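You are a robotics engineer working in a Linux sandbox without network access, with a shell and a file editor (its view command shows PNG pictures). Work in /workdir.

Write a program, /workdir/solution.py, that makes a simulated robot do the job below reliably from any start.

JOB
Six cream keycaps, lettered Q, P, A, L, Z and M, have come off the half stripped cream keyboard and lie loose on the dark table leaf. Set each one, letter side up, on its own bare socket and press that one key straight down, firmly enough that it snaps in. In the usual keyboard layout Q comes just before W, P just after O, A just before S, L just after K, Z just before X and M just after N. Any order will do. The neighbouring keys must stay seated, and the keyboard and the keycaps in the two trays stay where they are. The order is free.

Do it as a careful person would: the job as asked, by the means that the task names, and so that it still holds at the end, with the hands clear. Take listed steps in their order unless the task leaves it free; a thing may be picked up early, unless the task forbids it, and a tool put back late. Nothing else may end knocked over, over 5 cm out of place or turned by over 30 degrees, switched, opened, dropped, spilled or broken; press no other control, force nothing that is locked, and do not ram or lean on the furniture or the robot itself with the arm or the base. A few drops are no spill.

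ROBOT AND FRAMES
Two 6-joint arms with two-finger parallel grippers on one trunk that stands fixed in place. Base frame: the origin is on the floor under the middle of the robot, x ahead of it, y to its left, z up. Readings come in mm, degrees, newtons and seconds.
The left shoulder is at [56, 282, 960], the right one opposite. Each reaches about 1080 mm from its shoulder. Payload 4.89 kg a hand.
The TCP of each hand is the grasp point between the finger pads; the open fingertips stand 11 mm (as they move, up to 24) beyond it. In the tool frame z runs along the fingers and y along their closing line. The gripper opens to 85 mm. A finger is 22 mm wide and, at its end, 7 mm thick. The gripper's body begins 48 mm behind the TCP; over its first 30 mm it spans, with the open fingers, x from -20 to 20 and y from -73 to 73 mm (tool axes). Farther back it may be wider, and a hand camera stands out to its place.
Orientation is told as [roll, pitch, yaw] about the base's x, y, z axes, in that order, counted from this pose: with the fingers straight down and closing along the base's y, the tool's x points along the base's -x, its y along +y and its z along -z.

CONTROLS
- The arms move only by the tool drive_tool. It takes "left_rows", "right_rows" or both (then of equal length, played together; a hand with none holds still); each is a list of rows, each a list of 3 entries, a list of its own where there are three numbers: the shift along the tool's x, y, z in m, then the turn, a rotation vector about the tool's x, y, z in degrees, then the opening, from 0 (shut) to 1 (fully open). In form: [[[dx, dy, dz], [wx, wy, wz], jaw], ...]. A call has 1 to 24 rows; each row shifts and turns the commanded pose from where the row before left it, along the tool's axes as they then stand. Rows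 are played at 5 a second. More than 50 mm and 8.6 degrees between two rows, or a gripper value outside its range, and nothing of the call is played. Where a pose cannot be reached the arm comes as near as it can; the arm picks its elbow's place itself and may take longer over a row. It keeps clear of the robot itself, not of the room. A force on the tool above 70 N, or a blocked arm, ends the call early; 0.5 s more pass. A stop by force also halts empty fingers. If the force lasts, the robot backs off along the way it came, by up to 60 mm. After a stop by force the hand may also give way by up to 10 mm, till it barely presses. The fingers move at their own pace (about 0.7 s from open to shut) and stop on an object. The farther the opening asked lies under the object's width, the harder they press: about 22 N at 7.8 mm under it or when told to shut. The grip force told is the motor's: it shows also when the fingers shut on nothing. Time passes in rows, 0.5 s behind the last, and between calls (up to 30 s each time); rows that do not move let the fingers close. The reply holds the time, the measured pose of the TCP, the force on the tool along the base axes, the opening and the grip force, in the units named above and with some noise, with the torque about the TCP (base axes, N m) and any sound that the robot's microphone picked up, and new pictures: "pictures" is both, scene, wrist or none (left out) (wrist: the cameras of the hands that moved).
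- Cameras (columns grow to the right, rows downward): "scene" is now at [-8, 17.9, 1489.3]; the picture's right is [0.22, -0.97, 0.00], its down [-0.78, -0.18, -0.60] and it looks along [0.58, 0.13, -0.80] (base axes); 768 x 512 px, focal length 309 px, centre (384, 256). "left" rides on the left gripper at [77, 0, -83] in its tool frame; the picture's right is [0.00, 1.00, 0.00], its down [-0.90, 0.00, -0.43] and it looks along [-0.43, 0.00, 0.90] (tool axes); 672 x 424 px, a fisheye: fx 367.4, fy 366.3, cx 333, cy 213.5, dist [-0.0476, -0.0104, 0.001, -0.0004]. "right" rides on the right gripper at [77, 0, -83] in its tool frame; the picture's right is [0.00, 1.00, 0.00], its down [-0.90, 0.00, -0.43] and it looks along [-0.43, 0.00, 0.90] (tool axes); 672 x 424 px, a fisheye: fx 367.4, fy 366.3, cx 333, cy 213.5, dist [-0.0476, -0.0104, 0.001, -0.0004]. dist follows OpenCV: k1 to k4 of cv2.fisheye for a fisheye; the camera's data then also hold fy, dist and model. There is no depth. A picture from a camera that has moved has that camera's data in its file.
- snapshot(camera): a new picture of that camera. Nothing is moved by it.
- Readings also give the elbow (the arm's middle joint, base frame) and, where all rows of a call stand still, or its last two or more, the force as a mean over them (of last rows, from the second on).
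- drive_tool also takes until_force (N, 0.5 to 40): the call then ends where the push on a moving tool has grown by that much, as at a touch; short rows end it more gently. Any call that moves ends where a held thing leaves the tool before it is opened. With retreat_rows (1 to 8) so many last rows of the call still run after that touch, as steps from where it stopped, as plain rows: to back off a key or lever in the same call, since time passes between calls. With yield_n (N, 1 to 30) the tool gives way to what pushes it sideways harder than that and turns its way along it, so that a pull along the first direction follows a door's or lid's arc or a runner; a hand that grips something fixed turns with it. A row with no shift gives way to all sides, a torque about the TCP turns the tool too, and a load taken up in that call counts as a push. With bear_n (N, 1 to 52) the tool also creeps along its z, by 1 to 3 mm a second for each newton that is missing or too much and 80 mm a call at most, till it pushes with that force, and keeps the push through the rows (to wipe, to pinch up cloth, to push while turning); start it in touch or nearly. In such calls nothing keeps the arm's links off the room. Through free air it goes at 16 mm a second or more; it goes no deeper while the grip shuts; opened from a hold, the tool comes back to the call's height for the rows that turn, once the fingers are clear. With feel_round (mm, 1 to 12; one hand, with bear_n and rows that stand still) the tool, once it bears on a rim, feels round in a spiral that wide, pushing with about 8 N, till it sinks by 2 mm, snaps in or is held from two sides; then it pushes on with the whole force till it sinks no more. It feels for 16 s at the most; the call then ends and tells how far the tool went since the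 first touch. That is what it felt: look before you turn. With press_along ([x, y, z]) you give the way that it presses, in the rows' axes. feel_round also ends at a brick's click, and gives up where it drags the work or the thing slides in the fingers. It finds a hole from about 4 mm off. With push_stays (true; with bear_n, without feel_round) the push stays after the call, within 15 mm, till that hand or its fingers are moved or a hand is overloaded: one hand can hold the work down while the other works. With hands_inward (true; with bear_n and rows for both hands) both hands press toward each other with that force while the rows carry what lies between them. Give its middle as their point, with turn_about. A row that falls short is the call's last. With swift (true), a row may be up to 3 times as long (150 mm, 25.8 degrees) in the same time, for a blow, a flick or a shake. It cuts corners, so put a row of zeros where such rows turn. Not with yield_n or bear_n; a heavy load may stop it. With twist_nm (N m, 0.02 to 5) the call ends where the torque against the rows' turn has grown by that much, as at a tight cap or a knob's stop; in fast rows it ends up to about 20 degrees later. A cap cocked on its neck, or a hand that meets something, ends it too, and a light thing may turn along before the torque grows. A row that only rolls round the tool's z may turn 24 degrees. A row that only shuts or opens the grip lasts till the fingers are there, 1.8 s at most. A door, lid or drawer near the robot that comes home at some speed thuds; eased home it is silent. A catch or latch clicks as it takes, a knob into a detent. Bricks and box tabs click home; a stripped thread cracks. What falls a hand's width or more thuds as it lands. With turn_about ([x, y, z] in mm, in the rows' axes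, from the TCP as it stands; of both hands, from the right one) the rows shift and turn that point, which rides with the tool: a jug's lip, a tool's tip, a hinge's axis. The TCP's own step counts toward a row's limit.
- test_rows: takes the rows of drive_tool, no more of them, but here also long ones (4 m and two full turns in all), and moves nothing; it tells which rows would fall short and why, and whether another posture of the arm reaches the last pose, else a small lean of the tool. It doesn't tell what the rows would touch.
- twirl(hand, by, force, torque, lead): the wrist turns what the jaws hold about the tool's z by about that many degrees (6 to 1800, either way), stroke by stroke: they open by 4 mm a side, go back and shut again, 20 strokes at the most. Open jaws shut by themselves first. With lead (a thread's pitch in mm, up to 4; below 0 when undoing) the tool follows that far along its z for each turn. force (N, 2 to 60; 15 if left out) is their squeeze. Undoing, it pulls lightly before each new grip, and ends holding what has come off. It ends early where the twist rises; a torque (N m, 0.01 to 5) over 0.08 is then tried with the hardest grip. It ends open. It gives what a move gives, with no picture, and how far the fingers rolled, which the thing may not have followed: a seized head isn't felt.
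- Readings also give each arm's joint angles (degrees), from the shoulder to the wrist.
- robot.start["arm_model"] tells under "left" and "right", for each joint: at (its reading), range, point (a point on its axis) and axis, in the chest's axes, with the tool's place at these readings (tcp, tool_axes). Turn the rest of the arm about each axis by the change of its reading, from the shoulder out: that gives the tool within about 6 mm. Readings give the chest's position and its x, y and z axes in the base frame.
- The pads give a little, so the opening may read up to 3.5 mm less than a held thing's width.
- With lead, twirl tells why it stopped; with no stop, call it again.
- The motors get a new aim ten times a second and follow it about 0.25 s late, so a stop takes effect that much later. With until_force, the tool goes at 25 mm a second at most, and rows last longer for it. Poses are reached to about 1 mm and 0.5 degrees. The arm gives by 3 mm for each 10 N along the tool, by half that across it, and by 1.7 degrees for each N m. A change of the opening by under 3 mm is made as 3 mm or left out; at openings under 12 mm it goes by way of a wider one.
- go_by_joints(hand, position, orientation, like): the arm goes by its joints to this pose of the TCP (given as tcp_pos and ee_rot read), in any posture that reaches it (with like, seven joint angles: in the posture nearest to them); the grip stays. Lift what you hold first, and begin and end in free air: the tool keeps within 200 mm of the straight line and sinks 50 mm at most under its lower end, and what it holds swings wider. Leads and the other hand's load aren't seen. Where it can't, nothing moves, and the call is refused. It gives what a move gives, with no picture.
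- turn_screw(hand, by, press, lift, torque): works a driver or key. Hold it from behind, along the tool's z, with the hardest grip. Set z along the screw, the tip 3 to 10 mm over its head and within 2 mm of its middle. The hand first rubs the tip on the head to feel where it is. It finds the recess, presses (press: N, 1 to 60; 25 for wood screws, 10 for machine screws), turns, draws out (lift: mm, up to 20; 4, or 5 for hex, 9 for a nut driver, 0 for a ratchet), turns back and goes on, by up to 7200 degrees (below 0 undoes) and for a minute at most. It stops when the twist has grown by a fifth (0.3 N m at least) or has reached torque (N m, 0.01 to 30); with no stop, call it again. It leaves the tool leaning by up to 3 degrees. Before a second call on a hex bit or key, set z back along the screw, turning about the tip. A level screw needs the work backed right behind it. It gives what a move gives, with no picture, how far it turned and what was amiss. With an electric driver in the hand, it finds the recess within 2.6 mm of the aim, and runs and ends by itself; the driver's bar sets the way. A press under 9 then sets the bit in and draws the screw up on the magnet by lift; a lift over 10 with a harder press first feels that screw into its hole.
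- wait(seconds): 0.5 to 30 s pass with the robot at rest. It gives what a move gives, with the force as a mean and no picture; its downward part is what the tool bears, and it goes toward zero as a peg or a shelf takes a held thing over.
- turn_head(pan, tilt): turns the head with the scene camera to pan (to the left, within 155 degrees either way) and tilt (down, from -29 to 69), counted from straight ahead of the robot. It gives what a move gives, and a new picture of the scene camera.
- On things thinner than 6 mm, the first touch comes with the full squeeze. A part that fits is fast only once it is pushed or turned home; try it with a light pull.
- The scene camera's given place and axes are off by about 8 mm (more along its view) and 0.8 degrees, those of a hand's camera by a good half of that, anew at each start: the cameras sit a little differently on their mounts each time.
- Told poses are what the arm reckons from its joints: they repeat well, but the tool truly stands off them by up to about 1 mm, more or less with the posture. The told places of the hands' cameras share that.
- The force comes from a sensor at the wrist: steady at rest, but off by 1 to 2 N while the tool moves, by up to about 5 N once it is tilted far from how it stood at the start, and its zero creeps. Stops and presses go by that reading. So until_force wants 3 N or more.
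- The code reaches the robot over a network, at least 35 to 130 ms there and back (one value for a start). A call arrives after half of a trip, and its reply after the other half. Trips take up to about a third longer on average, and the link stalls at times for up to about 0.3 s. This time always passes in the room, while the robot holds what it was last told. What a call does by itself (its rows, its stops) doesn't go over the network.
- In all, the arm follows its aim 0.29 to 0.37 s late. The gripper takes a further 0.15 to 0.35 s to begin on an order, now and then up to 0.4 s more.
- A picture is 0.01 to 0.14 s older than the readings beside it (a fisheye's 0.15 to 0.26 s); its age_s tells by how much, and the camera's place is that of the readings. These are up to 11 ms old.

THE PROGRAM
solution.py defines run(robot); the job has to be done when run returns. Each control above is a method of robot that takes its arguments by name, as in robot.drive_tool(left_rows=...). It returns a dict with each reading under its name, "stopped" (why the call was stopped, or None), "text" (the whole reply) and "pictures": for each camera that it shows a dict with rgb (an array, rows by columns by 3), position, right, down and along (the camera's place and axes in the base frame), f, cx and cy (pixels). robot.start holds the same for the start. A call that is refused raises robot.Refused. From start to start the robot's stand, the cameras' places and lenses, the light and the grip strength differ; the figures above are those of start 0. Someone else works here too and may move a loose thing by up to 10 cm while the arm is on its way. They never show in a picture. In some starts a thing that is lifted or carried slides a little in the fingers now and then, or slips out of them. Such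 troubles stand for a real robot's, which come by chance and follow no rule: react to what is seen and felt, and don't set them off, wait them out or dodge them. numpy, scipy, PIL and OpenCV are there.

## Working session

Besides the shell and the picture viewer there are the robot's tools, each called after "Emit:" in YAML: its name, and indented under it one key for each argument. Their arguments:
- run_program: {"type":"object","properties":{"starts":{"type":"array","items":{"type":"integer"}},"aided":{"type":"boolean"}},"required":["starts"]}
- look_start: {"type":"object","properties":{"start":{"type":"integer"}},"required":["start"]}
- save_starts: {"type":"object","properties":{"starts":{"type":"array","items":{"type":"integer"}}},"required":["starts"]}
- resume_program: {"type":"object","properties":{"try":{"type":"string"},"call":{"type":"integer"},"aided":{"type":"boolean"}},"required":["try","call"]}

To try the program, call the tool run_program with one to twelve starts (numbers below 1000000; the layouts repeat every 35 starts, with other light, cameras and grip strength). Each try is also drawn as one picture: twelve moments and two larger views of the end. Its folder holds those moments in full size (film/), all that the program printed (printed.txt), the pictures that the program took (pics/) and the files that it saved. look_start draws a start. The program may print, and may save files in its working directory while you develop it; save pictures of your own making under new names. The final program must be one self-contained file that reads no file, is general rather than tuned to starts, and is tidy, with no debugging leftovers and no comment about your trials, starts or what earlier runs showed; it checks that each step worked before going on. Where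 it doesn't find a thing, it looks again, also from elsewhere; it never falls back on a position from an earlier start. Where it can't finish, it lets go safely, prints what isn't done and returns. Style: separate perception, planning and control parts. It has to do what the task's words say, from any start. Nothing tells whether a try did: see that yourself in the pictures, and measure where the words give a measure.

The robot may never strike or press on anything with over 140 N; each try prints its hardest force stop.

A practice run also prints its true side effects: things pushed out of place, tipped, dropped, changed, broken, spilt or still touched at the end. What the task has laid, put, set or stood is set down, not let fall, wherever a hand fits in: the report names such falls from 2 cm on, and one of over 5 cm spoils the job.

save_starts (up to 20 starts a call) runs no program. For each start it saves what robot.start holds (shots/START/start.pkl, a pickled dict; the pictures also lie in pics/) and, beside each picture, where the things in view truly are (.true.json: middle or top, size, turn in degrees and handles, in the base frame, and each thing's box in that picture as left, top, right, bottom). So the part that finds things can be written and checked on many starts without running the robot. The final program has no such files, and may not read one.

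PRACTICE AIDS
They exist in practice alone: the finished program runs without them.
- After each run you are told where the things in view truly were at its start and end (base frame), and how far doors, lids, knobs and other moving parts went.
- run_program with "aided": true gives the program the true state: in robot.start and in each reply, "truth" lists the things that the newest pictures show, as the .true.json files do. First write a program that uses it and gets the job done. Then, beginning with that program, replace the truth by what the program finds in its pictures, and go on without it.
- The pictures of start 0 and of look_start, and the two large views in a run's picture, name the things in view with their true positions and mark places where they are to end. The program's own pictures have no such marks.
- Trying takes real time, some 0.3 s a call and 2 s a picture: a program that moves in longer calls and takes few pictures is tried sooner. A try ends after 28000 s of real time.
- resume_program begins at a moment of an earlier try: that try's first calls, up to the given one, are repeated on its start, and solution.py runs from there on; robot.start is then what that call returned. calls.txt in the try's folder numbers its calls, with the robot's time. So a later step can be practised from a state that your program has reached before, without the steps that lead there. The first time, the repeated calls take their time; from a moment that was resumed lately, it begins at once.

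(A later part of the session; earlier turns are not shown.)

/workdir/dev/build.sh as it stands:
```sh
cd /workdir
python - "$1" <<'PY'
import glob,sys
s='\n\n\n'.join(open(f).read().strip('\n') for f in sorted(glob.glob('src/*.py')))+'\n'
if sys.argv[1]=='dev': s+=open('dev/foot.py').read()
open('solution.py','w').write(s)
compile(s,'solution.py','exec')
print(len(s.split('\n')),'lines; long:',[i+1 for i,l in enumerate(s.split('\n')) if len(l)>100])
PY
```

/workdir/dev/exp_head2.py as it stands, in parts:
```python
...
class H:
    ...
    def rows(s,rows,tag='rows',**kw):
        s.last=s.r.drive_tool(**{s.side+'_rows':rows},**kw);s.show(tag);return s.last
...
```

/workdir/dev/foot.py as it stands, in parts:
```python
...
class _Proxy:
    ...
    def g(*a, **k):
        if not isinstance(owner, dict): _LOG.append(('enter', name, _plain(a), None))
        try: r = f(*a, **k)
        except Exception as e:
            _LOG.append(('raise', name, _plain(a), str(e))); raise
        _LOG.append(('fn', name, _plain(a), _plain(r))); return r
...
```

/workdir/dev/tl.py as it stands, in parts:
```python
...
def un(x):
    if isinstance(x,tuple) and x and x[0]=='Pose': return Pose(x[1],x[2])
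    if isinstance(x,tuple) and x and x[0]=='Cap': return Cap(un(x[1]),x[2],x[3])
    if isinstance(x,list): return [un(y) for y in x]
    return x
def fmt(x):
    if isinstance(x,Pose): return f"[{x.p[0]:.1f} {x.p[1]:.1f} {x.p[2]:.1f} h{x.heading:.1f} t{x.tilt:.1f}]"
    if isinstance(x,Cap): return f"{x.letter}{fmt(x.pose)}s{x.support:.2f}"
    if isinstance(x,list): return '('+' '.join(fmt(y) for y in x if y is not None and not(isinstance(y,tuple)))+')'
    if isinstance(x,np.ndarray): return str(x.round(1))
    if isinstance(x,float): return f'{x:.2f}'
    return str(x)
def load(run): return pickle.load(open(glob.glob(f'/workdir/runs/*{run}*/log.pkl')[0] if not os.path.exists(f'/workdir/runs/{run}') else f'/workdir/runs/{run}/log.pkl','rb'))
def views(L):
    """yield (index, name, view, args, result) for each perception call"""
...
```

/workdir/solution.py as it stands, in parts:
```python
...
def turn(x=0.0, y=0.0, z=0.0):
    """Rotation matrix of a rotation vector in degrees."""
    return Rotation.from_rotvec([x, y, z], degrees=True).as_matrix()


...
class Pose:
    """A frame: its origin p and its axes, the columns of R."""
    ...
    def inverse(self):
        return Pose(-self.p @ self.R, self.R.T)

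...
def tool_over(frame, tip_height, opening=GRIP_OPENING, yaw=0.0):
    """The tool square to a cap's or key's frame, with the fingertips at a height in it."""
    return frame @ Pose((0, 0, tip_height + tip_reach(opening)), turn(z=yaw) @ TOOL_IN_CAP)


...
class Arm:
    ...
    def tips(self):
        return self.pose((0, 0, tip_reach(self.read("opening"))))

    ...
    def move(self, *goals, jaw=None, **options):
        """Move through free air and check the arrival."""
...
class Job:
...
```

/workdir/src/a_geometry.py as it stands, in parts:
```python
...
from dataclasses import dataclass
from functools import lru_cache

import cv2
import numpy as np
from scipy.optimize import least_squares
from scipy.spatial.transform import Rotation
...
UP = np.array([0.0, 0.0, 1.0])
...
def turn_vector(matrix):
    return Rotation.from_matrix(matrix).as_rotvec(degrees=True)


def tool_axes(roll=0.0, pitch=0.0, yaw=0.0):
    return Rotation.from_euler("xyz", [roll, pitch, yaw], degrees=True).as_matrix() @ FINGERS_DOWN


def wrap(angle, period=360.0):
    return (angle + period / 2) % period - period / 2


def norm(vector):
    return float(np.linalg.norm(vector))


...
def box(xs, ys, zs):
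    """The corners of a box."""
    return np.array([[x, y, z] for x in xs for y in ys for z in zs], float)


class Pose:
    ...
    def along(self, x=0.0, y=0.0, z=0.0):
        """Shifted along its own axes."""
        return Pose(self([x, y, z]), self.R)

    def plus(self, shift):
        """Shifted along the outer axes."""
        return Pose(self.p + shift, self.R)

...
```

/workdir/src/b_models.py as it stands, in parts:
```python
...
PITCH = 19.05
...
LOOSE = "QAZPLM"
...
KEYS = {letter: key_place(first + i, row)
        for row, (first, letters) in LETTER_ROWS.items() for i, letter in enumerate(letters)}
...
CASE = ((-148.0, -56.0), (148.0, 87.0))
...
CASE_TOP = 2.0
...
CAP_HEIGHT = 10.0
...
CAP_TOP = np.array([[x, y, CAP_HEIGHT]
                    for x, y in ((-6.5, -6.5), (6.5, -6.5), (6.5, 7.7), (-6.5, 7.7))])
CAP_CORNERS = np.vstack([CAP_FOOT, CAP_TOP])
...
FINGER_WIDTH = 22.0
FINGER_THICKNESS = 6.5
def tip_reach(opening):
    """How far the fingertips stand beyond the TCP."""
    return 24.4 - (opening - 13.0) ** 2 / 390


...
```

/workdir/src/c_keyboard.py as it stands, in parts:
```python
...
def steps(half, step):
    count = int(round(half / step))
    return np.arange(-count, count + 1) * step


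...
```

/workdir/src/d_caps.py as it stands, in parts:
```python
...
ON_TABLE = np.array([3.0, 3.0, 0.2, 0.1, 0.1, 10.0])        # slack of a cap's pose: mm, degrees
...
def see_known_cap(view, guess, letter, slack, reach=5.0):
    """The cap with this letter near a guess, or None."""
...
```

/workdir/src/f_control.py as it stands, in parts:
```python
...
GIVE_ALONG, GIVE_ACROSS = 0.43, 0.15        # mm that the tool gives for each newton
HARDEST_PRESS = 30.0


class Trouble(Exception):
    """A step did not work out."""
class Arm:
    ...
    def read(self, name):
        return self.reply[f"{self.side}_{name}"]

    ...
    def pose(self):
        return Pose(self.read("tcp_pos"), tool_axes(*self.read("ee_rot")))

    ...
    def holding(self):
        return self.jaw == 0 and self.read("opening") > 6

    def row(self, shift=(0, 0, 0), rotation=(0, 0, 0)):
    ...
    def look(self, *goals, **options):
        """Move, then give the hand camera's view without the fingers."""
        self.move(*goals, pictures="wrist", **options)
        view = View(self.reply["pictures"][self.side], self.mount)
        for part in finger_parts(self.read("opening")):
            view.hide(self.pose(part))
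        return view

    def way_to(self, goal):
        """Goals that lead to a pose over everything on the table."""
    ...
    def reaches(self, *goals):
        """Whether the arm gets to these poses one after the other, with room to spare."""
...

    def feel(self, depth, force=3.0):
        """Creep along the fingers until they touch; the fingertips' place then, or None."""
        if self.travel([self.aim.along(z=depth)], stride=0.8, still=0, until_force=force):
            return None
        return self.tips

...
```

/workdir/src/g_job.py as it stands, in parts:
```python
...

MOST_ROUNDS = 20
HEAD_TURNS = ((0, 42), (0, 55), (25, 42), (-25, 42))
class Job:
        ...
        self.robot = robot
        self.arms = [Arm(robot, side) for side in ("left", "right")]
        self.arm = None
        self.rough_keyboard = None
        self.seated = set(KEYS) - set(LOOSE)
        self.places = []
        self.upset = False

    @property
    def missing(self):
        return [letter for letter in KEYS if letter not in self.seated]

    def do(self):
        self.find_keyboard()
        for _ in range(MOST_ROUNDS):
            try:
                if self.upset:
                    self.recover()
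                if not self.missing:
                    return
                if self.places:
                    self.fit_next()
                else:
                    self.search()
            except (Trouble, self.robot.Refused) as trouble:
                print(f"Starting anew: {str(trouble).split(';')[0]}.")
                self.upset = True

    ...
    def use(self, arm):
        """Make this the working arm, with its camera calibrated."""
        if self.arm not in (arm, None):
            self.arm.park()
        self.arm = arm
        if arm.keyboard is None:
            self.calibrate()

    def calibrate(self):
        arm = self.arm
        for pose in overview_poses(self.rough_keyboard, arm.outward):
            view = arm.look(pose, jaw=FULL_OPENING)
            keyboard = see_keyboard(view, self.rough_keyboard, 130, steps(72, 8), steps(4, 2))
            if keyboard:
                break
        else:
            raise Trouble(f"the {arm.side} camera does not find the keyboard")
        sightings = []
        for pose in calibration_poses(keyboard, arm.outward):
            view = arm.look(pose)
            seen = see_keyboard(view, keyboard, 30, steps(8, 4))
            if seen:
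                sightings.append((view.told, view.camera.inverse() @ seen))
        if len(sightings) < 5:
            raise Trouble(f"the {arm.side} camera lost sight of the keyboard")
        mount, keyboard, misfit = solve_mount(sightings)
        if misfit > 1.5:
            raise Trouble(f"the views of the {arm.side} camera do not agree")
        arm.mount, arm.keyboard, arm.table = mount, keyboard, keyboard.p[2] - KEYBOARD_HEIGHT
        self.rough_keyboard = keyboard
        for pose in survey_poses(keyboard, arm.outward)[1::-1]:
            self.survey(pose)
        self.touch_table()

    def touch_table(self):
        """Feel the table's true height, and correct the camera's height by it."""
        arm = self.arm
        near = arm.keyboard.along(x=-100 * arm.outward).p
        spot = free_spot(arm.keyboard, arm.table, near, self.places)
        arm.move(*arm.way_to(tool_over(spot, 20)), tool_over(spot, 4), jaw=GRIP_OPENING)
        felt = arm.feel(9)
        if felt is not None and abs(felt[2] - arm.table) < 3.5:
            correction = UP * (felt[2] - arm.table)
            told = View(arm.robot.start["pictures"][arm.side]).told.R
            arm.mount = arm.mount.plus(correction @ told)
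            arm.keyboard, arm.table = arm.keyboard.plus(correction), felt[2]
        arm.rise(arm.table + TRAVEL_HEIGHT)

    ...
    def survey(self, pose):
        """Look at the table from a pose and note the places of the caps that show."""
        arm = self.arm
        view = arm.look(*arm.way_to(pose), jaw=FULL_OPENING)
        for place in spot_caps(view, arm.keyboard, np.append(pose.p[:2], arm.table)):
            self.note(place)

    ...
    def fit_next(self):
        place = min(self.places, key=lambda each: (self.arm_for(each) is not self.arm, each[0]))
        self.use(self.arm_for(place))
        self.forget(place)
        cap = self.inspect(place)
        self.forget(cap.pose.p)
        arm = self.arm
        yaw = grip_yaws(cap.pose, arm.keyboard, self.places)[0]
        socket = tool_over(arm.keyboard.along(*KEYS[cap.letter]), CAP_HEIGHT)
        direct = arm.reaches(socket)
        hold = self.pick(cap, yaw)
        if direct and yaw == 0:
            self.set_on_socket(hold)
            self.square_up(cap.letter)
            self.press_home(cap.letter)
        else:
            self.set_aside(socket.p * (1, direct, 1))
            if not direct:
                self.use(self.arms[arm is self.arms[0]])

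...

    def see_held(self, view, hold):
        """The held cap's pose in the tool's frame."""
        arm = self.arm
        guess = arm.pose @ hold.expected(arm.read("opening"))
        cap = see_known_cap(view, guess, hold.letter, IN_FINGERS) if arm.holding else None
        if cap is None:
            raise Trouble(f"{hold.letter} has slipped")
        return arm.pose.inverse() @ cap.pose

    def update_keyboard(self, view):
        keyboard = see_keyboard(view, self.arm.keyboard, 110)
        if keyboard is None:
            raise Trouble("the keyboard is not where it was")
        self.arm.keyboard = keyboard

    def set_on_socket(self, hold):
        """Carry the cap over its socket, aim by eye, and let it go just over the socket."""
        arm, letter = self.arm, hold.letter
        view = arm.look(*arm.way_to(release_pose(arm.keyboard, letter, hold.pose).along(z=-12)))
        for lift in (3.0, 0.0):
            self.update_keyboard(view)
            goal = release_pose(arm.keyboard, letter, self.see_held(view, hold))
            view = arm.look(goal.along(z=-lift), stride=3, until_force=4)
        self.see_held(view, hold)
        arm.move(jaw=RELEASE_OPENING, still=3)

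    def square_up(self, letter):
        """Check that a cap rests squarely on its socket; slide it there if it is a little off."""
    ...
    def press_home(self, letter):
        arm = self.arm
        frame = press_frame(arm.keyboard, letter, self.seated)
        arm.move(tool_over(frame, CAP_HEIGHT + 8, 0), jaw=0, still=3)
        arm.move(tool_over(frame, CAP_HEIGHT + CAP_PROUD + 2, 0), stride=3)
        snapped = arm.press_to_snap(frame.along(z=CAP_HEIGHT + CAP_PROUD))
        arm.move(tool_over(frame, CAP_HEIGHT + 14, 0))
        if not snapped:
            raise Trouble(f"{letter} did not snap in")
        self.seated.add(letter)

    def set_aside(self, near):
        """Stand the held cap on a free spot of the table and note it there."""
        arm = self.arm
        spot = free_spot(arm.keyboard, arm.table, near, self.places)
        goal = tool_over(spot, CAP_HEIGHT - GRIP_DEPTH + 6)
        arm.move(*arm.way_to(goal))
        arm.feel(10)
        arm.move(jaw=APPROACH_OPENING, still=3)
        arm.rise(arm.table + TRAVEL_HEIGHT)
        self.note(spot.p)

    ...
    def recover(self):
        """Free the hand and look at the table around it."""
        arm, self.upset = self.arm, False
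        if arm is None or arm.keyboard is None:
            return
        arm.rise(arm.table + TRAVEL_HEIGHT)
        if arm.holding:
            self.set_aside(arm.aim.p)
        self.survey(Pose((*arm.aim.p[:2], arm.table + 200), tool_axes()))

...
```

View /workdir/dev/m.png

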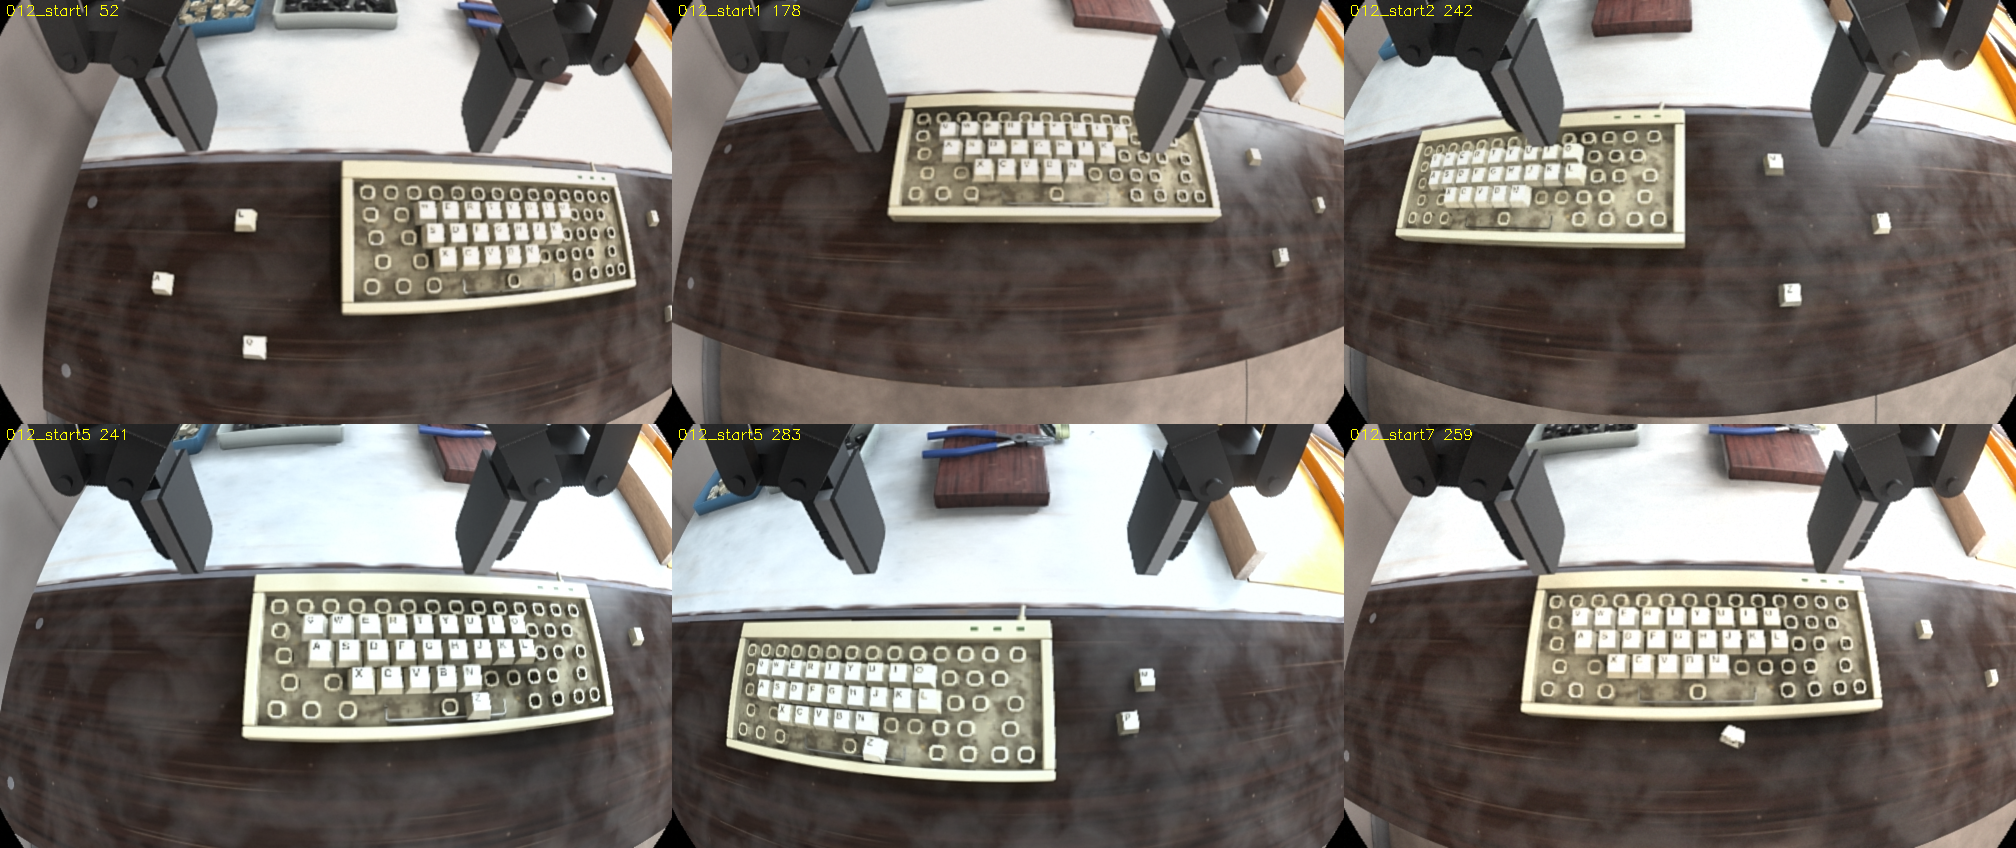

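```bash
cd /workdir && cat > dev/stat.py <<'EOF'
exec(open('/workdir/dev/tl.py').read())
for d in sorted(glob.glob(f'/workdir/runs/{sys.argv[1]}*')):
    L=pickle.load(open(d+'/log.pkl','rb'));out=[];last=None
    for i,(k,n,a,r) in enumerate(L):
        if k=='call' and n=='drive_tool':
            h='left' if 'left_rows' in a else 'right';last=r
            if 'snap' in str(r.get('heard','')): out.append(f"snapF{pf[2]:.0f}>{r[h+'_mean force'][2]:.0f}/{r[h+'_mean force'][0]:.1f} |")
            elif r.get('heard'): out.append(str(r['heard']))
            pf=r.get(h+'_mean force',[0,0,0])
        if k=='fn' and n=='pick': c=un(r);out.append(f"{c.letter} d{34.4-c.pose.p[2]:.1f} o{c.support} f{last[h+'_finger_force']:.0f}")
        if k=='fn' and n=='see_held': p=un(r);held=f"x{p.p[0]:.1f} t{180-p.tilt:.0f} o{last[h+'_opening']}"
        if k=='fn' and n=='set_on_socket': out.append(held)
        if k=='enter' and n=='slide': out.append('SLIDE'+fmt(un(a[2])))
    print(d.split('/')[-1],' '.join(out))
EOF
python dev/stat.py 012; python dev/tl.py 012_start5 238 275 | cut -c1-200 | grep -v '!' | head -24
```

```text
012_start1 Q d4.4 o13.9 f44 thud Q d4.1 o13.6 f44 x-0.1 t0 o13.6 snapF8>8/-2.8 | A d4.2 o13.6 f44 x0.0 t3 o13.6 snapF10>10/-2.7 | L d4.1 o13.6 f44 thud, thud Z d4.3 o13.9 f44 x-0.0 t2 o13.9 snapF9>10/-3.3 | P d4.3 o13.9 f44 x0.7 t1 o13.6 snapF9>11/-3.2 | M d4.4 o13.9 f44 x-0.3 t1 o13.9 snapF10>9/-1.6 |
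012_start2 Q d4.6 o13.9 f25 x0.6 t3 o13.9 snapF9>10/-2.5 | A d3.7 o13.5 f25 x-0.1 t2 o13.5 snapF8>9/-1.4 | L d3.9 o13.5 f25 x0.5 t3 o13.5 snapF9>9/-1.6 | Z d4.2 o13.5 f25 Z d3.8 o13.5 f25 x-0.4 t2 o13.5 snapF9>9/-0.6 | P d3.7 o13.5 f25 x0.4 t0 o13.5 snapF9>10/-2.6 | M d4.6 o13.9 f25 x0.2 t1 o13.9 snapF9>9/-2.3 |
012_start3 Q d4.3 o14.1 f35 x-0.4 t0 o14.1 snapF9>11/-2.9 | A d4.5 o14.1 f34 x0.0 t1 o14.1 snapF7>9/-2.0 | L d3.9 o13.7 f35 x0.7 t0 o13.7 snapF9>9/-1.0 | Z d4.3 o13.7 f35 Z d4.4 o14.1 f35 x-0.3 t2 o14.1 snapF9>10/-2.7 | P d4.4 o14.1 f34 x0.1 t1 o14.1 snapF8>9/-2.3 | M d4.2 o14.1 f35 x0.2 t0 o13.7 snapF10>10/-0.6 |
012_start4 Q d4.2 o13.9 f26 x-0.4 t2 o13.6 snapF9>10/-2.8 | A d3.6 o13.6 f26 x0.2 t4 o13.6 snapF9>9/-2.1 | L d3.6 o13.6 f26 L d4.5 o13.9 f26 x0.4 t1 o13.9 snapF9>10/-2.4 | Z d3.7 o13.6 f26 x-0.1 t1 o13.6 snapF9>9/-1.0 | P d3.9 o13.6 f26 x0.7 t2 o13.6 snapF9>10/-1.8 | M d3.7 o13.6 f26 x-0.1 t0 o13.6 snapF10>10/-2.6 |
012_start5 Q d4.0 o13.7 f29 x-0.4 t3 o13.7 snapF9>9/-2.5 | A d4.0 o13.7 f29 x-0.2 t1 o13.7 snapF9>10/-2.8 | L d4.2 o14.1 f29 x-0.7 t1 o14.1 snapF9>10/-2.0 | Z d4.5 o14.1 f29 P d4.2 o14.1 f29 P d4.2 o13.7 f29 x0.1 t2 o13.7 snapF10>11/-3.4 | M d3.8 o13.7 f29 x-0.3 t1 o13.7 snapF9>9/-2.7 |
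012_start6 Q d3.7 o13.6 f26 x0.5 t0 o13.6 snapF10>10/-2.5 | A d4.1 o13.6 f26 x-0.2 t0 o13.6 snapF9>10/-2.8 | L d3.7 o13.6 f26 x0.5 t3 o13.6 snapF9>10/-1.7 | Z d3.7 o13.6 f25 Z d4.1 o13.6 f25 x0.8 t0 o13.6 snapF8>9/-1.3 | P d4.1 o13.6 f26 x-1.0 t1 o13.6 snapF9>10/-2.1 | M d4.5 o14.0 f26 x0.4 t1 o14.0 snapF10>11/-2.0 |
012_start7 Q d4.5 o14.0 f44 x0.5 t1 o14.0 snapF9>10/-1.6 | A d4.2 o13.6 f44 x-1.3 t3 o13.6 snapF10>11/-2.8 | L d4.2 o13.6 f44 L d3.9 o13.6 f44 x0.4 t0 o13.6 snapF8>9/-1.9 | Z d4.3 o13.6 f44
012_start8 Q d4.0 o14.1 f40 x-0.7 t1 o14.1 snapF9>9/-1.7 | A d4.3 o14.1 f41 x-0.1 t2 o14.1 snapF10>10/-1.9 | L d3.8 o13.6 f41 x-0.6 t1 o13.6 snapF9>9/-0.6 | Z d4.2 o13.6 f41 x-0.4 t1 o13.6 snapF9>10/-2.5 | P d3.6 o13.6 f41 x0.3 t2 o13.6 snapF10>10/-2.2 | M d4.2 o14.1 f41 x0.2 t1 o14.1 snapF10>11/-2.5 |
238    c86 r [730.3, -231.1, 810.0] [-0.1, 0.0, -0.2] F [-0.1 -0.8  1.3] o 14.1   
239   = pick Z[0.0 0.0 29.9 h-90.0 t180.0]s14.10
240 > set_on_socket (Z[0.0 0.0 29.9 h-90.0 t180.0]s14.10)
241    c87 r [804.0, 85.8, 851.1] [-0.3, -5.0, -0.1] F [-0.4 -0.7 -0.4] o 0.0 stopped in row 10 (right hand): the held thing left the tool; the commanded pose is now the measured one  P
244 > recover ()
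245 > survey ([804.0 85.8 980.1 h180.0 t180.0])
246    c88 r [803.1, 84.8, 951.6] [0.3, -1.2, -0.1] F [-0.2 -0.5 -0.4] o 85.1   P
249 > recover ()
250 > survey ([803.1 84.8 980.1 h180.0 t180.0])
251    c89 r [802.2, 83.6, 955.5] [0.2, -1.1, -0.1] F [-1.2 -0.3  0.3] o 85.1   P
254 > recover ()
255 > survey ([802.2 83.6 980.1 h180.0 t180.0])
256    c90 r [800.1, 82.4, 967.5] [0.3, -1.4, -0.1] F [-0.6  0.2 -0.4] o 85.1   P
259 > recover ()
260 > survey ([800.1 82.4 980.1 h180.0 t180.0])
261    c91 r [799.0, 82.2, 970.3] [0.3, -1.4, -0.1] F [-0.2  0.6  0.2] o 85.1   P
264 > recover ()
265 > survey ([799.0 82.2 980.1 h180.0 t180.0])
266    c92 r [798.1, 81.1, 972.4] [0.3, -1.3, -0.1] F [-0.4  0.5  0.2] o 85.1   P
267   = spot_caps ()
270 > fit_next ()
271 > inspect ([ 790.9 -333.2  779.6])
272    c93 r [801.4, -333.2, 851.1] [0.3, 0.3, 0.0] F [-0.4 -0.5 -0. ] o 30.3   P
273   = see_loose_cap P[789.6 -331.1 780.1 h-90.7 t0.0]s0.77
```

```bash
cd /workdir && cat > dev/mkexp.py <<'EOF'
"""python dev/mkexp.py RUN body.py : solution.py = src + restored calibration + experiment body (defines experiment(job))"""
exec(open('/workdir/dev/tl.py').read())
L=load(sys.argv[1]);S={}
for i,n,v,a,r in views(L):
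    if v.side=='scene': continue
    s=S.setdefault(v.side,{});m=v.told.inverse()@v.camera;s['mount']=(m.p.tolist(),m.R.tolist())
    if n in('spot_caps','see_loose_cap'): s['kb']=(a[0].p.tolist(),a[0].R.tolist());s['table']=float(a[1][2])
src='\n\n\n'.join(open(f).read().strip('\n') for f in sorted(glob.glob('/workdir/src/*.py')))+'\n'
src+=f'''
_S={S!r}
def run(robot):
    job=Job(robot)
    for arm in job.arms:
        s=_S.get(arm.side,{{}})
        if 'kb' in s:
            arm.mount=Pose(s['mount'][0],np.array(s['mount'][1]));arm.keyboard=job.rough_keyboard=Pose(s['kb'][0],np.array(s['kb'][1]));arm.table=s['table']
        arm.jaw=min(arm.read('opening'),85.)
    experiment(job)
'''+open(sys.argv[2]).read()+open('/workdir/dev/foot.py').read()
open('/workdir/solution.py','w').write(src)
EOF
cat > dev/e1.py <<'EOF'
def experiment(job):
    arm=job.arm=job.arms[0]
    cap=Pose((731.2,181.2,arm.table),turn(z=-90))
    grip=tool_over(cap,5.8)
    arm.move(grip,stride=4)
    for o in (16,15.3,14.8,14.4,14,13.5,13,12,10):
        arm.move(jaw=24,still=3);arm.move(jaw=o,still=4);a=(arm.read('opening'),arm.read('finger_force'))
        print(o,a,round(arm.tips[2]-arm.table,1))
EOF
python dev/mkexp.py 012_start1 dev/e1.py; sed -n 14,20p runs/012_start1/calls.txt | cut -c1-150
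```

```text
14 39.6 s drive_tool
15 41.1 s drive_tool
16 42.9 s drive_tool
17 43.0 s test_rows
18 44.6 s drive_tool
19 46.5 s drive_tool
20 48.2 s drive_tool
```

Emit:
resume_program:
  try: "012_start1"
  call: 17

```text
start 1: the program ran to its end; ended at 79 s after 19 calls; force stops 0; side effects: key q is still touched; picture: runs/013_start1/film.png
truly, at the start (base frame, mm): half stripped keyboard middle [843.0, -50.0, 790.0], turned -90.0 degrees; keycap middle [730.0, -280.0, 785.0], turned -90.0 degrees; keycap middle [730.0, 180.0, 785.0], turned -90.0 degrees; keycap middle [790.0, 250.0, 785.0], turned -90.0 degrees; keycap middle [809.0, -58.0, 805.0], turned -90.0 degrees; keycap middle [827.0, -87.0, 807.0], turned -90.0 degrees; keycap middle [809.0, -39.0, 805.0], turned -90.0 degrees; keycap middle [827.0, -68.0, 807.0], turned -90.0 degrees; keycap middle [846.0, -101.0, 808.0], turned -90.0 degrees; keycap middle [790.0, -380.0, 785.0], turned -90.0 degrees; keycap middle [809.0, -20.0, 805.0], turned -90.0 degrees; keycap middle [827.0, -49.0, 807.0], turned -90.0 degrees; keycap middle [846.0, -82.0, 808.0], turned -90.0 degrees; keycap middle [827.0, -30.0, 807.0], turned -90.0 degrees; keycap middle [846.0, -63.0, 808.0], turned -90.0 degrees; keycap middle [809.0, -1.0, 805.0], turned -90.0 degrees
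truly, at the end (base frame, mm): half stripped keyboard middle [843.0, -50.0, 790.0], turned -90.0 degrees; keycap middle [730.0, 180.0, 785.0], turned -90.0 degrees; keycap middle [790.0, 250.0, 785.0], turned -90.0 degrees; keycap middle [850.0, 180.0, 785.0], turned -90.0 degrees; keycap middle [809.0, 18.0, 805.0], turned -90.0 degrees; keycap middle [827.0, 27.0, 807.0], turned -90.0 degrees; keycap middle [846.0, 32.0, 808.0], turned -90.0 degrees; keycap middle [809.0, -1.0, 805.0], turned -90.0 degrees; keycap middle [827.0, 8.0, 807.0], turned -90.0 degrees; keycap middle [846.0, 13.0, 808.0], turned -90.0 degrees; keycap middle [827.0, -11.0, 807.0], turned -90.0 degrees; keycap middle [809.0, -20.0, 805.0], turned -90.0 degrees; keycap middle [846.0, -6.0, 808.0], turned -90.0 degrees; keycap middle [827.0, -30.0, 807.0], turned -90.0 degrees; keycap middle [809.0, -39.0, 805.0], turned -90.0 degrees; keycap middle [846.0, -25.0, 808.0], turned -90.0 degrees
16 (16.3, 0.1) 5.5
15.3 (15.6, 0.1) 5.5
14.8 (14.5, 0.1) 5.5
14.4 (14.5, 0.1) 5.5
14 (14.5, 0.1) 5.5
13.5 (13.9, 1.3) 5.5
13 (13.9, 3.8) 5.5
12 (13.9, 17.1) 5.5
10 (13.9, 19.7) 5.5
```

```bash
cd /workdir && cat > src/e_planning.py <<'EOF'
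# ---------------------------------------------------------------------------------------------
# Planning
# ---------------------------------------------------------------------------------------------

TOOL_IN_CAP = np.array([[0.0, -1, 0], [-1, 0, 0], [0, 0, -1]])      # camera on the typist's side
GRIP_OPENING = 13.8
APPROACH_OPENING = 30.0
RELEASE_OPENING = 21.0
GRIP_DEPTH = 4.2                # of the fingertips under the cap's top
TIP_CLEARANCE = 0.8             # of the fingertips over the seated keys when a cap is let go
TRAVEL_HEIGHT = 54.0            # of the empty fingertips over the table
CARRY_STEP = 14.0
BERTH = 32.0                    # how far from the keyboard a cap is carried round it
MOST_LEAN = 70.0


@dataclass
class Grip:
    """How to take a cap: the tool's pose, the cap's width there, and the opening to come with.
    A regular grip holds an upright cap just as it has to be held over its socket."""
    tool: Pose
    width: float
    opening: float
    regular: bool


@dataclass
class Hold:
    """A cap as it was gripped: its pose in the tool's frame and the fingers' opening."""
    letter: str
    pose: Pose
    opening: float

    def expected(self, opening):
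        """Its pose at this opening: as the tapered cap slides down, the fingers close."""
        return self.pose.plus((0, 0, np.clip(2 * (self.opening - opening) - 0.5, 0, 3)))


def tool_over(frame, tip_height, opening=GRIP_OPENING, yaw=0.0):
    """The tool square to a cap's or key's frame, with the fingertips at a height in it."""
    return frame @ Pose((0, 0, tip_height + tip_reach(opening)), turn(z=yaw) @ TOOL_IN_CAP)


def level(frame, height):
    """The frame without its tilt, at a height."""
    return Pose((*frame.p[:2], height), turn(z=frame.heading))


def typist_pose(keyboard, offset, angles=(0, 0, 0)):
    """A tool pose from an offset (ahead, left, up) and roll, pitch, yaw, all as the typist sits."""
    return Pose(keyboard.p, turn(z=keyboard.heading + 90)) @ Pose(offset, tool_axes(*angles))


def overview_poses(keyboard, outward):
    """Poses from which a hand's camera sees the whole keyboard."""
    return [typist_pose(keyboard, (ahead, left * outward, up), (0, -10, 0))
            for ahead, left, up in ((-28, 60, 198), (-50, 0, 230), (-10, 110, 170))]


def calibration_poses(keyboard, outward):
    """Close views of the keyboard from many sides, which tell how the camera is mounted."""
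    views = (((2, 30, 88), (0, -5, 0)), ((22, 30, 72), (0, -28, 0)),
             ((-8, -20, 72), (-25, -5, 0)), ((-8, 70, 72), (25, -5, 0)),
             ((-8, 10, 78), (0, 0, -80)), ((-8, 10, 78), (0, 0, 80)))
    return [typist_pose(keyboard, np.multiply(offset, (1, outward, 1)),
                        np.multiply(angles, (outward, 1, outward))) for offset, angles in views]


def survey_poses(keyboard, outward):
    """Poses for searching the keyboard and one half of the table leaf."""
    return [typist_pose(keyboard, (ahead, left * outward, 190))
            for ahead, left in ((-55, 40), (-48, 270), (-120, 90), (-90, 390), (-10, 200))]


def gap_to_box(points, low, high):
    """The points' distances from a box; below 0 inside it."""
    outside = np.maximum(np.subtract(low, points), points - high)
    return np.linalg.norm(np.maximum(outside, 0), axis=-1) + np.minimum(outside.max(axis=-1), 0)


def cap_width(corners, tool, tips):
    """The least and the greatest tool y of the part of a cap that lies above the fingertips."""
    local = tool.inverse()(corners)
    shares = np.linspace(0, 1, 21)[:, None, None, None]
    points = (local[:, None] * shares + local[None] * (1 - shares)).reshape(-1, 3)
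    across = points[points[:, 2] <= tips + 0.01, 1]
    return across.min(), across.max()


@dataclass
class Desk:
    """What stands on the table: the keyboard, its seated keys and the places of loose caps."""
    keyboard: Pose
    table: float
    seated: set
    loose: list

    def socket(self, letter):
        return self.keyboard.along(*KEYS[letter])

    @property
    def seated_places(self):
        return np.array([KEYS[letter] for letter in self.seated])

    def room(self, points):
        """The least distance from the points to anything on the table."""
        local = self.keyboard.inverse()(points)
        gaps = [gap_to_box(local, (*CASE[0], -60), (*CASE[1], CASE_TOP)),
                gap_to_box(local[:, None] - self.seated_places, (-8, -8, -9), (8, 8.5, CAP_HEIGHT))]
        gaps += [gap_to_box(points - place, (-11, -11, -20), (11, 11, 12)) for place in self.loose]
        return min(gap.min() for gap in gaps)

    def free_spot(self, near, room=25.0):
        """A bare place on the table before the keyboard, turned as a cap belongs on it."""
        front = level(self.keyboard, self.table)
        spots = [front.along(x, CASE[0][1] - 45) for x in steps(240, 15)]
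        return min(spots, key=lambda spot: norm((spot.p - near)[:2])
                   + 1000 * max(0.0, room - self.room(spot.p[None])))

    def grips(self, cap, upright):
        """Ways to take a cap from above that leave the fingers room, the best first."""
        corners = cap(CAP_CORNERS)
        middle, top, foot = corners.mean(axis=0), corners[:, 2].max(), corners[:, 2].min()
        axis = min(cap.R.T[:2], key=lambda each: abs(each[2]))
        heading = cap.heading if upright else np.degrees(np.arctan2(axis[1], axis[0]))
        if (turn(z=heading) @ (0, -1, 0)) @ cap.R[:, 2] < -0.2:
            heading += 180              # the camera goes where a tipped cap's top points
        deepest = GRIP_DEPTH if upright else min(0.62 * (top - foot), top - self.table - 3)
        options = []
        for yaw, shift, spare, depth in product(range(-165, 181, 15), (0, 4, -4, 7, -7),
                                                (10, 5), {deepest, GRIP_DEPTH}):
            frame = Pose((*middle[:2], top - depth), turn(z=heading + yaw)).along(y=shift)
            low, high = cap_width(corners, tool_over(frame, 0), tip_reach(GRIP_OPENING))
            tool = tool_over(frame, 0, high - low).along(y=(low + high) / 2)
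            inner = (high - low + spare) / 2
            pads = box(steps(FINGER_WIDTH / 2, 5.5), inner + np.array([0, 3, FINGER_THICKNESS]),
                       (tip_reach(2 * inner),))
            backs = box((-8, 0, 8), (inner + 12, inner + 15), tip_reach(2 * inner) - np.array([4, 20]))
            fingers = np.vstack([pads, backs, pads * (1, -1, 1), backs * (1, -1, 1)])
            cost = (abs(wrap(yaw, 90)) + 8 * (yaw != 0) + 4 * (abs(yaw) == 90) + abs(shift)
                    + (10 - spare) + 2 * (deepest - depth)
                    + 40 * max(0.0, 1.5 - self.room(tool(fingers))))
            options.append((cost, Grip(tool, high - low, 2 * inner, upright and yaw == shift == 0)))
        return [grip for cost, grip in sorted(options, key=lambda option: option[0]) if cost < 110]

    def gate(self, point):
        """Where the way between a point and the open table crosses the keyboard's berth."""
        frame = level(self.keyboard, point[2])
        x, y, _ = frame.inverse()(point)
        side, front = CASE[1][0] + BERTH, CASE[0][1] - BERTH
        if abs(x) >= side or y <= front:
            return point

        def cost(gate):
            way = np.linspace((x, y), gate, 20)[:, None] - self.seated_places[:, :2]
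            return norm(np.subtract(gate, (x, y))) + 60 * np.any(np.abs(way).max(axis=-1) < 17)

        return frame((*min(((side, y), (-side, y), (x, front)), key=cost), 0))

    def corners_between(self, begin, end):
        """The corners of the keyboard's berth that a way between two points must go round."""
        frame = level(self.keyboard, begin[2])
        ends = frame.inverse()([begin, end])
        side, front = CASE[1][0] + BERTH, CASE[0][1] - BERTH
        corners = []
        for sign in ((1, -1) if ends[0, 0] > ends[1, 0] else (-1, 1)):
            beyond = sign * ends[:, 0] > side - 0.1
            if beyond.sum() == 1 and ends[beyond, 1] > front:
                corners.append(frame((sign * side, front, 0)))
        return corners

    def carry_height(self, tool, held):
        """How high the tool must be here for the held cap and the fingers to pass closely."""
        corners = (tool @ held)(CAP_CORNERS)
        lowest = min(corners[:, 2].min(), tool((0, 0, tip_reach(GRIP_OPENING)))[2])
        local = self.keyboard.inverse()(corners)[:, :2]
        middle, half = (local.max(axis=0) + local.min(axis=0)) / 2, np.ptp(local, axis=0) / 2
        plane = self.keyboard((*np.clip(middle, *CASE), 0))[2]
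        to_keys = np.abs(middle - self.seated_places[:, :2])
        needs = [self.table + 5 - lowest]
        needs += [place[2] + 20 - lowest for place in self.loose
                  if norm((place - tool.p)[:2]) < 36]
        if gap_to_box(middle, *CASE) < 24:
            needs.append(plane + 6.5 - lowest)
        if to_keys.max(axis=1).min() < 32:
            needs.append(plane + CAP_HEIGHT + 2.5 + tip_reach(GRIP_OPENING) - tool.p[2])
        if np.all(to_keys < half + 8, axis=1).any():
            needs.append(plane + CAP_HEIGHT + 4 - lowest)
        return tool.p[2] + max(needs)

    def carry_way(self, begin, goal, held):
        """Tool poses that carry a cap low over the table, round the keyboard rather than over it,
        so that a cap that slips does not fall far. They end over the goal."""
        out, back = self.gate(begin.p), self.gate(goal.p)
        marks = [Pose(point, begin.R) for point in (begin.p, out, *self.corners_between(out, back))]
        marks += [Pose(back, goal.R), goal]
        poses = [begin]
        for first, second in zip(marks, marks[1:]):
            rotation = turn_vector(first.R.T @ second.R)
            count = int(np.ceil(max(norm((second.p - first.p)[:2]) / CARRY_STEP, norm(rotation) / 8)))
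            poses += [Pose(first.p + (second.p - first.p) * share, first.R @ turn(*rotation * share))
                      for share in np.linspace(0, 1, count + 1)[1:]]
        heights = maximum_filter1d([self.carry_height(pose, held) for pose in poses], 3)
        heights[-1] = self.carry_height(poses[-1], held)
        return [Pose((*pose.p[:2], height), pose.R) for pose, height in zip(poses, heights)]

    def release_pose(self, letter, held):
        """The tool's pose that holds a cap over its socket with the fingers just over the keys."""
        middle = held((0, 0, CAP_HEIGHT / 3))
        return tool_over(self.socket(letter), CAP_HEIGHT + TIP_CLEARANCE).along(*-middle[:2])

    def press_frame(self, letter):
        """Where the shut fingertips press a cap: shifted off the seated keys of the next rows."""
        taken = {np.sign(y) for x, y, _ in self.seated_places - KEYS[letter]
                 if abs(x) < PITCH and abs(y) < 1.5 * PITCH}
        return self.socket(letter).along(y=CAP_TOP[:, 1].mean() - 2 * sum(taken))


def on_socket(socket, cap):
    """Whether a cap sits squarely enough on its socket to be pressed."""
    offset = socket.inverse() @ cap
    return norm(offset.p[:2]) < 1.3 and abs(offset.heading) < 6
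EOF
python - <<'EOF'
s=open('src/a_geometry.py').read()
s=s.replace("from functools import lru_cache\n","from functools import lru_cache\nfrom itertools import product\n").replace("from scipy.optimize","from scipy.ndimage import maximum_filter1d\nfrom scipy.optimize")
open('src/a_geometry.py','w').write(s)
s=open('src/f_control.py').read()
s=s.replace("HARDEST_PRESS = 30.0\n","HARDEST_PRESS = 30.0\nLIGHT_GRIP = (2.5, 13.0)                    # a harder grip shoots a slipping cap away\nREACH_MARGIN = 18.0\n")
s=s.replace('''        return self.jaw == 0 and self.read("opening") > 6
''','''        return self.read("finger_force") > 1 and self.read("opening") > 5
''')
s=s.replace('''    def feel(''','''    def pinch(self, width):
        """Close the fingers lightly on a thing of about this width; whether they hold it."""
        asked = width - 2.4
        for attempt in range(6):
            if attempt:
                self.move(jaw=asked + 5, still=1)
            self.move(jaw=asked, still=3)
            force = self.read("finger_force")
            if force > LIGHT_GRIP[1]:
                asked = max(asked + 0.35, self.read("opening") - 1.2)
            elif force < LIGHT_GRIP[0]:
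                asked -= 0.4 if force > 0.6 else 1.2 * 2 ** attempt
            if LIGHT_GRIP[0] <= force <= LIGHT_GRIP[1] or asked < 2:
                break
        return self.holding

    def feel(''')
open('src/f_control.py','w').write(s)
s=open('src/g_job.py').read()
s=s.replace('''    def do(self):''','''    @property
    def desk(self):
        return Desk(self.arm.keyboard, self.arm.table, self.seated, self.places)

    def do(self):''')
s=s.replace("survey_poses(keyboard, arm.outward)[1::-1]","survey_poses(keyboard, arm.outward)[:2]")
s=s.replace("free_spot(arm.keyboard, arm.table, near, self.places)","self.desk.free_spot(near)")
a=s.index('        yaw = grip_yaws');b=s.index('    def see_held')
s=s[:a]+'''        socket = tool_over(self.desk.socket(cap.letter), CAP_HEIGHT)
        direct = arm.reaches(socket)
        hold, regular = self.pick(cap)
        if direct and regular:
            self.set_on_socket(hold)
            self.square_up(cap.letter)
            self.press_home(cap.letter)
        else:
            self.set_aside(hold.pose, socket.p * (1, direct, 1))
            if not direct:
                self.use(self.arms[arm is self.arms[0]])

    def pick(self, cap):
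        """Take a loose cap by the top of its sides."""
        arm = self.arm
        grip = self.desk.grips(cap.pose, True)[0]
        hover = grip.tool.along(z=-12)
        view = arm.look(hover.plus(UP * (arm.aim.p[2] - hover.p[2])), hover, jaw=grip.opening)
        seen = see_known_cap(view, cap.pose, cap.letter, ON_TABLE)
        if seen is None:
            raise Trouble(f"{cap.letter} has been moved")
        pose = level(seen.pose, arm.table)
        tool = pose @ level(cap.pose, arm.table).inverse() @ grip.tool
        arm.move(tool.along(z=-7), tool, stride=4, until_force=6)
        if not arm.pinch(grip.width):
            raise Trouble(f"the fingers missed {cap.letter}")
        held = tool.inverse() @ pose
        held.p[2] = (arm.pose.inverse() @ pose).p[2]
        return Hold(cap.letter, held, arm.read("opening")), grip.regular

'''+s[b:]
a=s.index('        view = arm.look(*arm.way_to(release_pose');b=s.index('        self.see_held(view, hold)\n        arm.move(jaw')
s=s[:a]+'''        way = self.desk.carry_way(arm.aim, self.desk.release_pose(letter, hold.pose), hold.pose)
        view = arm.look(*way, stride=CARRY_STEP + 1)
        self.update_keyboard(view)
        goal = self.desk.release_pose(letter, self.see_held(view, hold))
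        view = arm.look(goal.along(z=-1), goal, stride=3, until_force=4)
'''+s[b:]
s=s.replace("press_frame(arm.keyboard, letter, self.seated)","self.desk.press_frame(letter)")
s=s.replace("def set_aside(self, near)","def set_aside(self, held, near)").replace('''        goal = tool_over(spot, CAP_HEIGHT - GRIP_DEPTH + 6)
        arm.move(*arm.way_to(goal))
''','''        arm.move(*self.desk.carry_way(arm.aim, spot @ held.inverse(), held), stride=CARRY_STEP + 1)
''').replace("self.set_aside(arm.aim.p)","self.set_aside(Pose((0, 0, 30.2), TOOL_IN_CAP), arm.aim.p)")
s=s.replace("self.survey(Pose((*arm.aim.p[:2], arm.table + 200), tool_axes()))","self.survey(survey_poses(arm.keyboard, arm.outward)[0])")
s=s.replace("MOST_ROUNDS = 20","MOST_ROUNDS = 14")
open('src/g_job.py','w').write(s)
EOF
cat > dev/t12.py <<'EOF'
exec(open('dev/tl.py').read())
kb=Pose((828,0,801.6),turn(z=-90)@turn(x=5));seated=set(KEYS)-set(LOOSE)
C={'Q':(730,230),'A':(790,300),'L':(850,230),'Z':(730,-230),'P':(790,-330),'M':(850,-230)}
for L in 'QALZPM':
    cap=Pose((*C.pop(L),780),turn(z=-90));d=Desk(kb,780,seated,[np.array([*p,780.]) for p in C.values()])
    t0=time.time();g=d.grips(cap,True)[0];held=g.tool.inverse()@cap
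    w=d.carry_way(g.tool,d.release_pose(L,held),held)
    print(L,round(time.time()-t0,1),fmt(g.tool),round(g.width,1),g.regular,' '.join('%d,%d,%d'%tuple((p@held).p-[0,0,780]) for p in w));seated.add(L)
EOF
python dev/t12.py; bash dev/build.sh dev
```

```text
Q 0.1 [730.3 230.0 810.2 h-180.0 t180.0] 15.0 True 730,230,5 742,224,5 755,218,5 768,213,5 781,207,5 794,202,5 807,196,5 820,191,5 833,185,5 846,180,30 846,166,30 846,153,30 846,140,30 846,127,30 846,114,30 846,100,30
A 0.1 [790.3 300.0 810.2 h-180.0 t180.0] 15.0 True 790,300,5 794,286,5 798,273,5 802,260,5 806,246,5 810,233,5 815,220,5 819,206,5 823,193,5 827,180,28 827,166,28 827,152,28 827,138,28 827,124,28 827,110,28 827,96,28
L 0.1 [850.3 230.0 810.2 h-180.0 t180.0] 15.0 True 850,230,5 837,224,5 825,218,5 813,213,5 800,207,5 788,202,5 776,196,5 764,191,5 751,185,5 739,179,5 739,166,5 740,152,5 740,138,5 740,124,5 740,110,5 740,96,5 740,82,5 740,68,5 741,54,5 741,41,5 741,27,5 741,13,5 741,0,5 741,-14,5 742,-28,5 742,-42,5 742,-56,24 754,-56,24 766,-56,24 778,-56,25 791,-56,26 803,-56,27 815,-56,28 827,-56,28
Z 0.1 [730.3 -230.0 810.2 h-180.0 t180.0] 15.0 True 730,-230,5 730,-216,5 731,-202,5 731,-188,5 732,-174,5 732,-160,5 733,-147,5 733,-133,5 734,-119,5 734,-105,5 735,-91,5 735,-78,5 736,-64,5 736,-50,5 737,-36,5 738,-22,5 738,-9,5 739,4,5 739,18,5 740,32,5 740,46,5 741,60,5 741,73,5 742,87,24 755,87,24 768,87,24 782,87,26 795,87,27 808,87,27
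P 0.1 [790.3 -330.0 810.2 h-180.0 t180.0] 15.0 True 790,-330,5 785,-317,5 781,-305,5 777,-292,5 773,-280,5 769,-267,5 764,-255,5 760,-242,5 756,-230,5 752,-217,5 748,-205,5 743,-192,5 739,-180,5 740,-166,5 740,-152,5 740,-138,5 741,-125,5 741,-111,5 741,-97,5 742,-84,5 742,-70,24 755,-70,24 768,-70,24 781,-70,26 794,-70,27 807,-70,35 820,-70,36 833,-70,36 846,-70,30
M 0.1 [850.3 -230.0 810.2 h-180.0 t180.0] 15.0 True 850,-230,5 837,-224,5 825,-218,5 813,-213,5 800,-207,5 788,-202,5 776,-196,5 764,-191,5 751,-185,5 739,-180,5 739,-166,5 740,-152,5 740,-138,5 740,-124,5 740,-110,5 741,-96,5 741,-82,5 741,-68,5 741,-54,5 742,-40,5 742,-26,24 755,-26,24 768,-26,24 782,-26,26 795,-26,27 808,-26,27
1291 lines; long: [540, 712, 774, 775, 913, 1285]
```

```bash
cd /workdir && python - <<'EOF'
s=open('src/e_planning.py').read()
a=s.index('        out, back = self.gate');b=s.index('    def release_pose')
s=s[:a]+'''        first, last = begin.along(*held.p), goal.along(*held.p)
        out, back = self.gate(first.p), self.gate(last.p)
        marks = [Pose(point, first.R) for point in (first.p, out, *self.corners_between(out, back))]
        marks += [Pose(back, last.R), last]
        poses = [begin]
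        for mark, following in zip(marks, marks[1:]):
            shift, rotation = following.p - mark.p, turn_vector(mark.R.T @ following.R)
            count = int(np.ceil(max(norm(shift[:2]) / CARRY_STEP, norm(rotation) / 8)))
            poses += [Pose(mark.p + shift * share, mark.R @ turn(*rotation * share)).along(*-held.p)
                      for share in np.linspace(0, 1, count + 1)[1:]]
        needed = [self.carry_height(pose, held) for pose in poses]
        heights = [*maximum_filter1d(needed, 3), needed[-1]]
        return [Pose((*pose.p[:2], height), pose.R)
                for pose, height in zip([*poses, poses[-1]], heights)]

'''+s[b:]
open('src/e_planning.py','w').write(s)
EOF
python dev/t12.py | cut -c1-60,200-; bash dev/build.sh dev
```

```text
Q 0.1 [730.3 230.0 810.2 h-180.0 t180.0] 15.0 True 730,230,5127,30 846,114,30 846,100,30 846,100,30
A 0.1 [790.3 300.0 810.2 h-180.0 t180.0] 15.0 True 790,300,5,110,28 827,96,28 827,96,28
L 0.1 [850.3 230.0 810.2 h-180.0 t180.0] 15.0 True 850,230,55 740,96,5 740,82,5 740,68,5 740,54,5 740,41,5 740,27,5 740,13,5 740,0,5 740,-14,5 740,-28,5 740,-42,5 740,-56,24 752,-56,24 765,-56,24 777,-56,25 790,-56,26 802,-56,27 815,-56,28 827,-56,28 827,-56,28
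Z 0.1 [730.3 -230.0 810.2 h-180.0 t180.0] 15.0 True 730,-230,5 736,-36,5 736,-22,5 736,-9,5 737,4,5 737,18,5 738,32,5 738,46,5 739,60,5 739,73,5 740,87,24 753,87,24 767,87,24 781,87,26 794,87,27 808,87,27 808,87,27
P 0.1 [790.3 -330.0 810.2 h-180.0 t180.0] 15.0 True 790,-33030 846,-166,30 846,-152,30 846,-138,30 846,-125,30 846,-111,30 846,-97,30 846,-84,30 846,-70,30 846,-70,30
M 0.1 [850.3 -230.0 810.2 h-180.0 t180.0] 15.0 True 850,-230-124,5 740,-110,5 740,-96,5 740,-82,5 740,-68,5 740,-54,5 740,-40,5 740,-26,24 753,-26,24 767,-26,24 781,-26,26 794,-26,27 808,-26,27 808,-26,27
1293 lines; long: [540, 712, 915, 1287]
```

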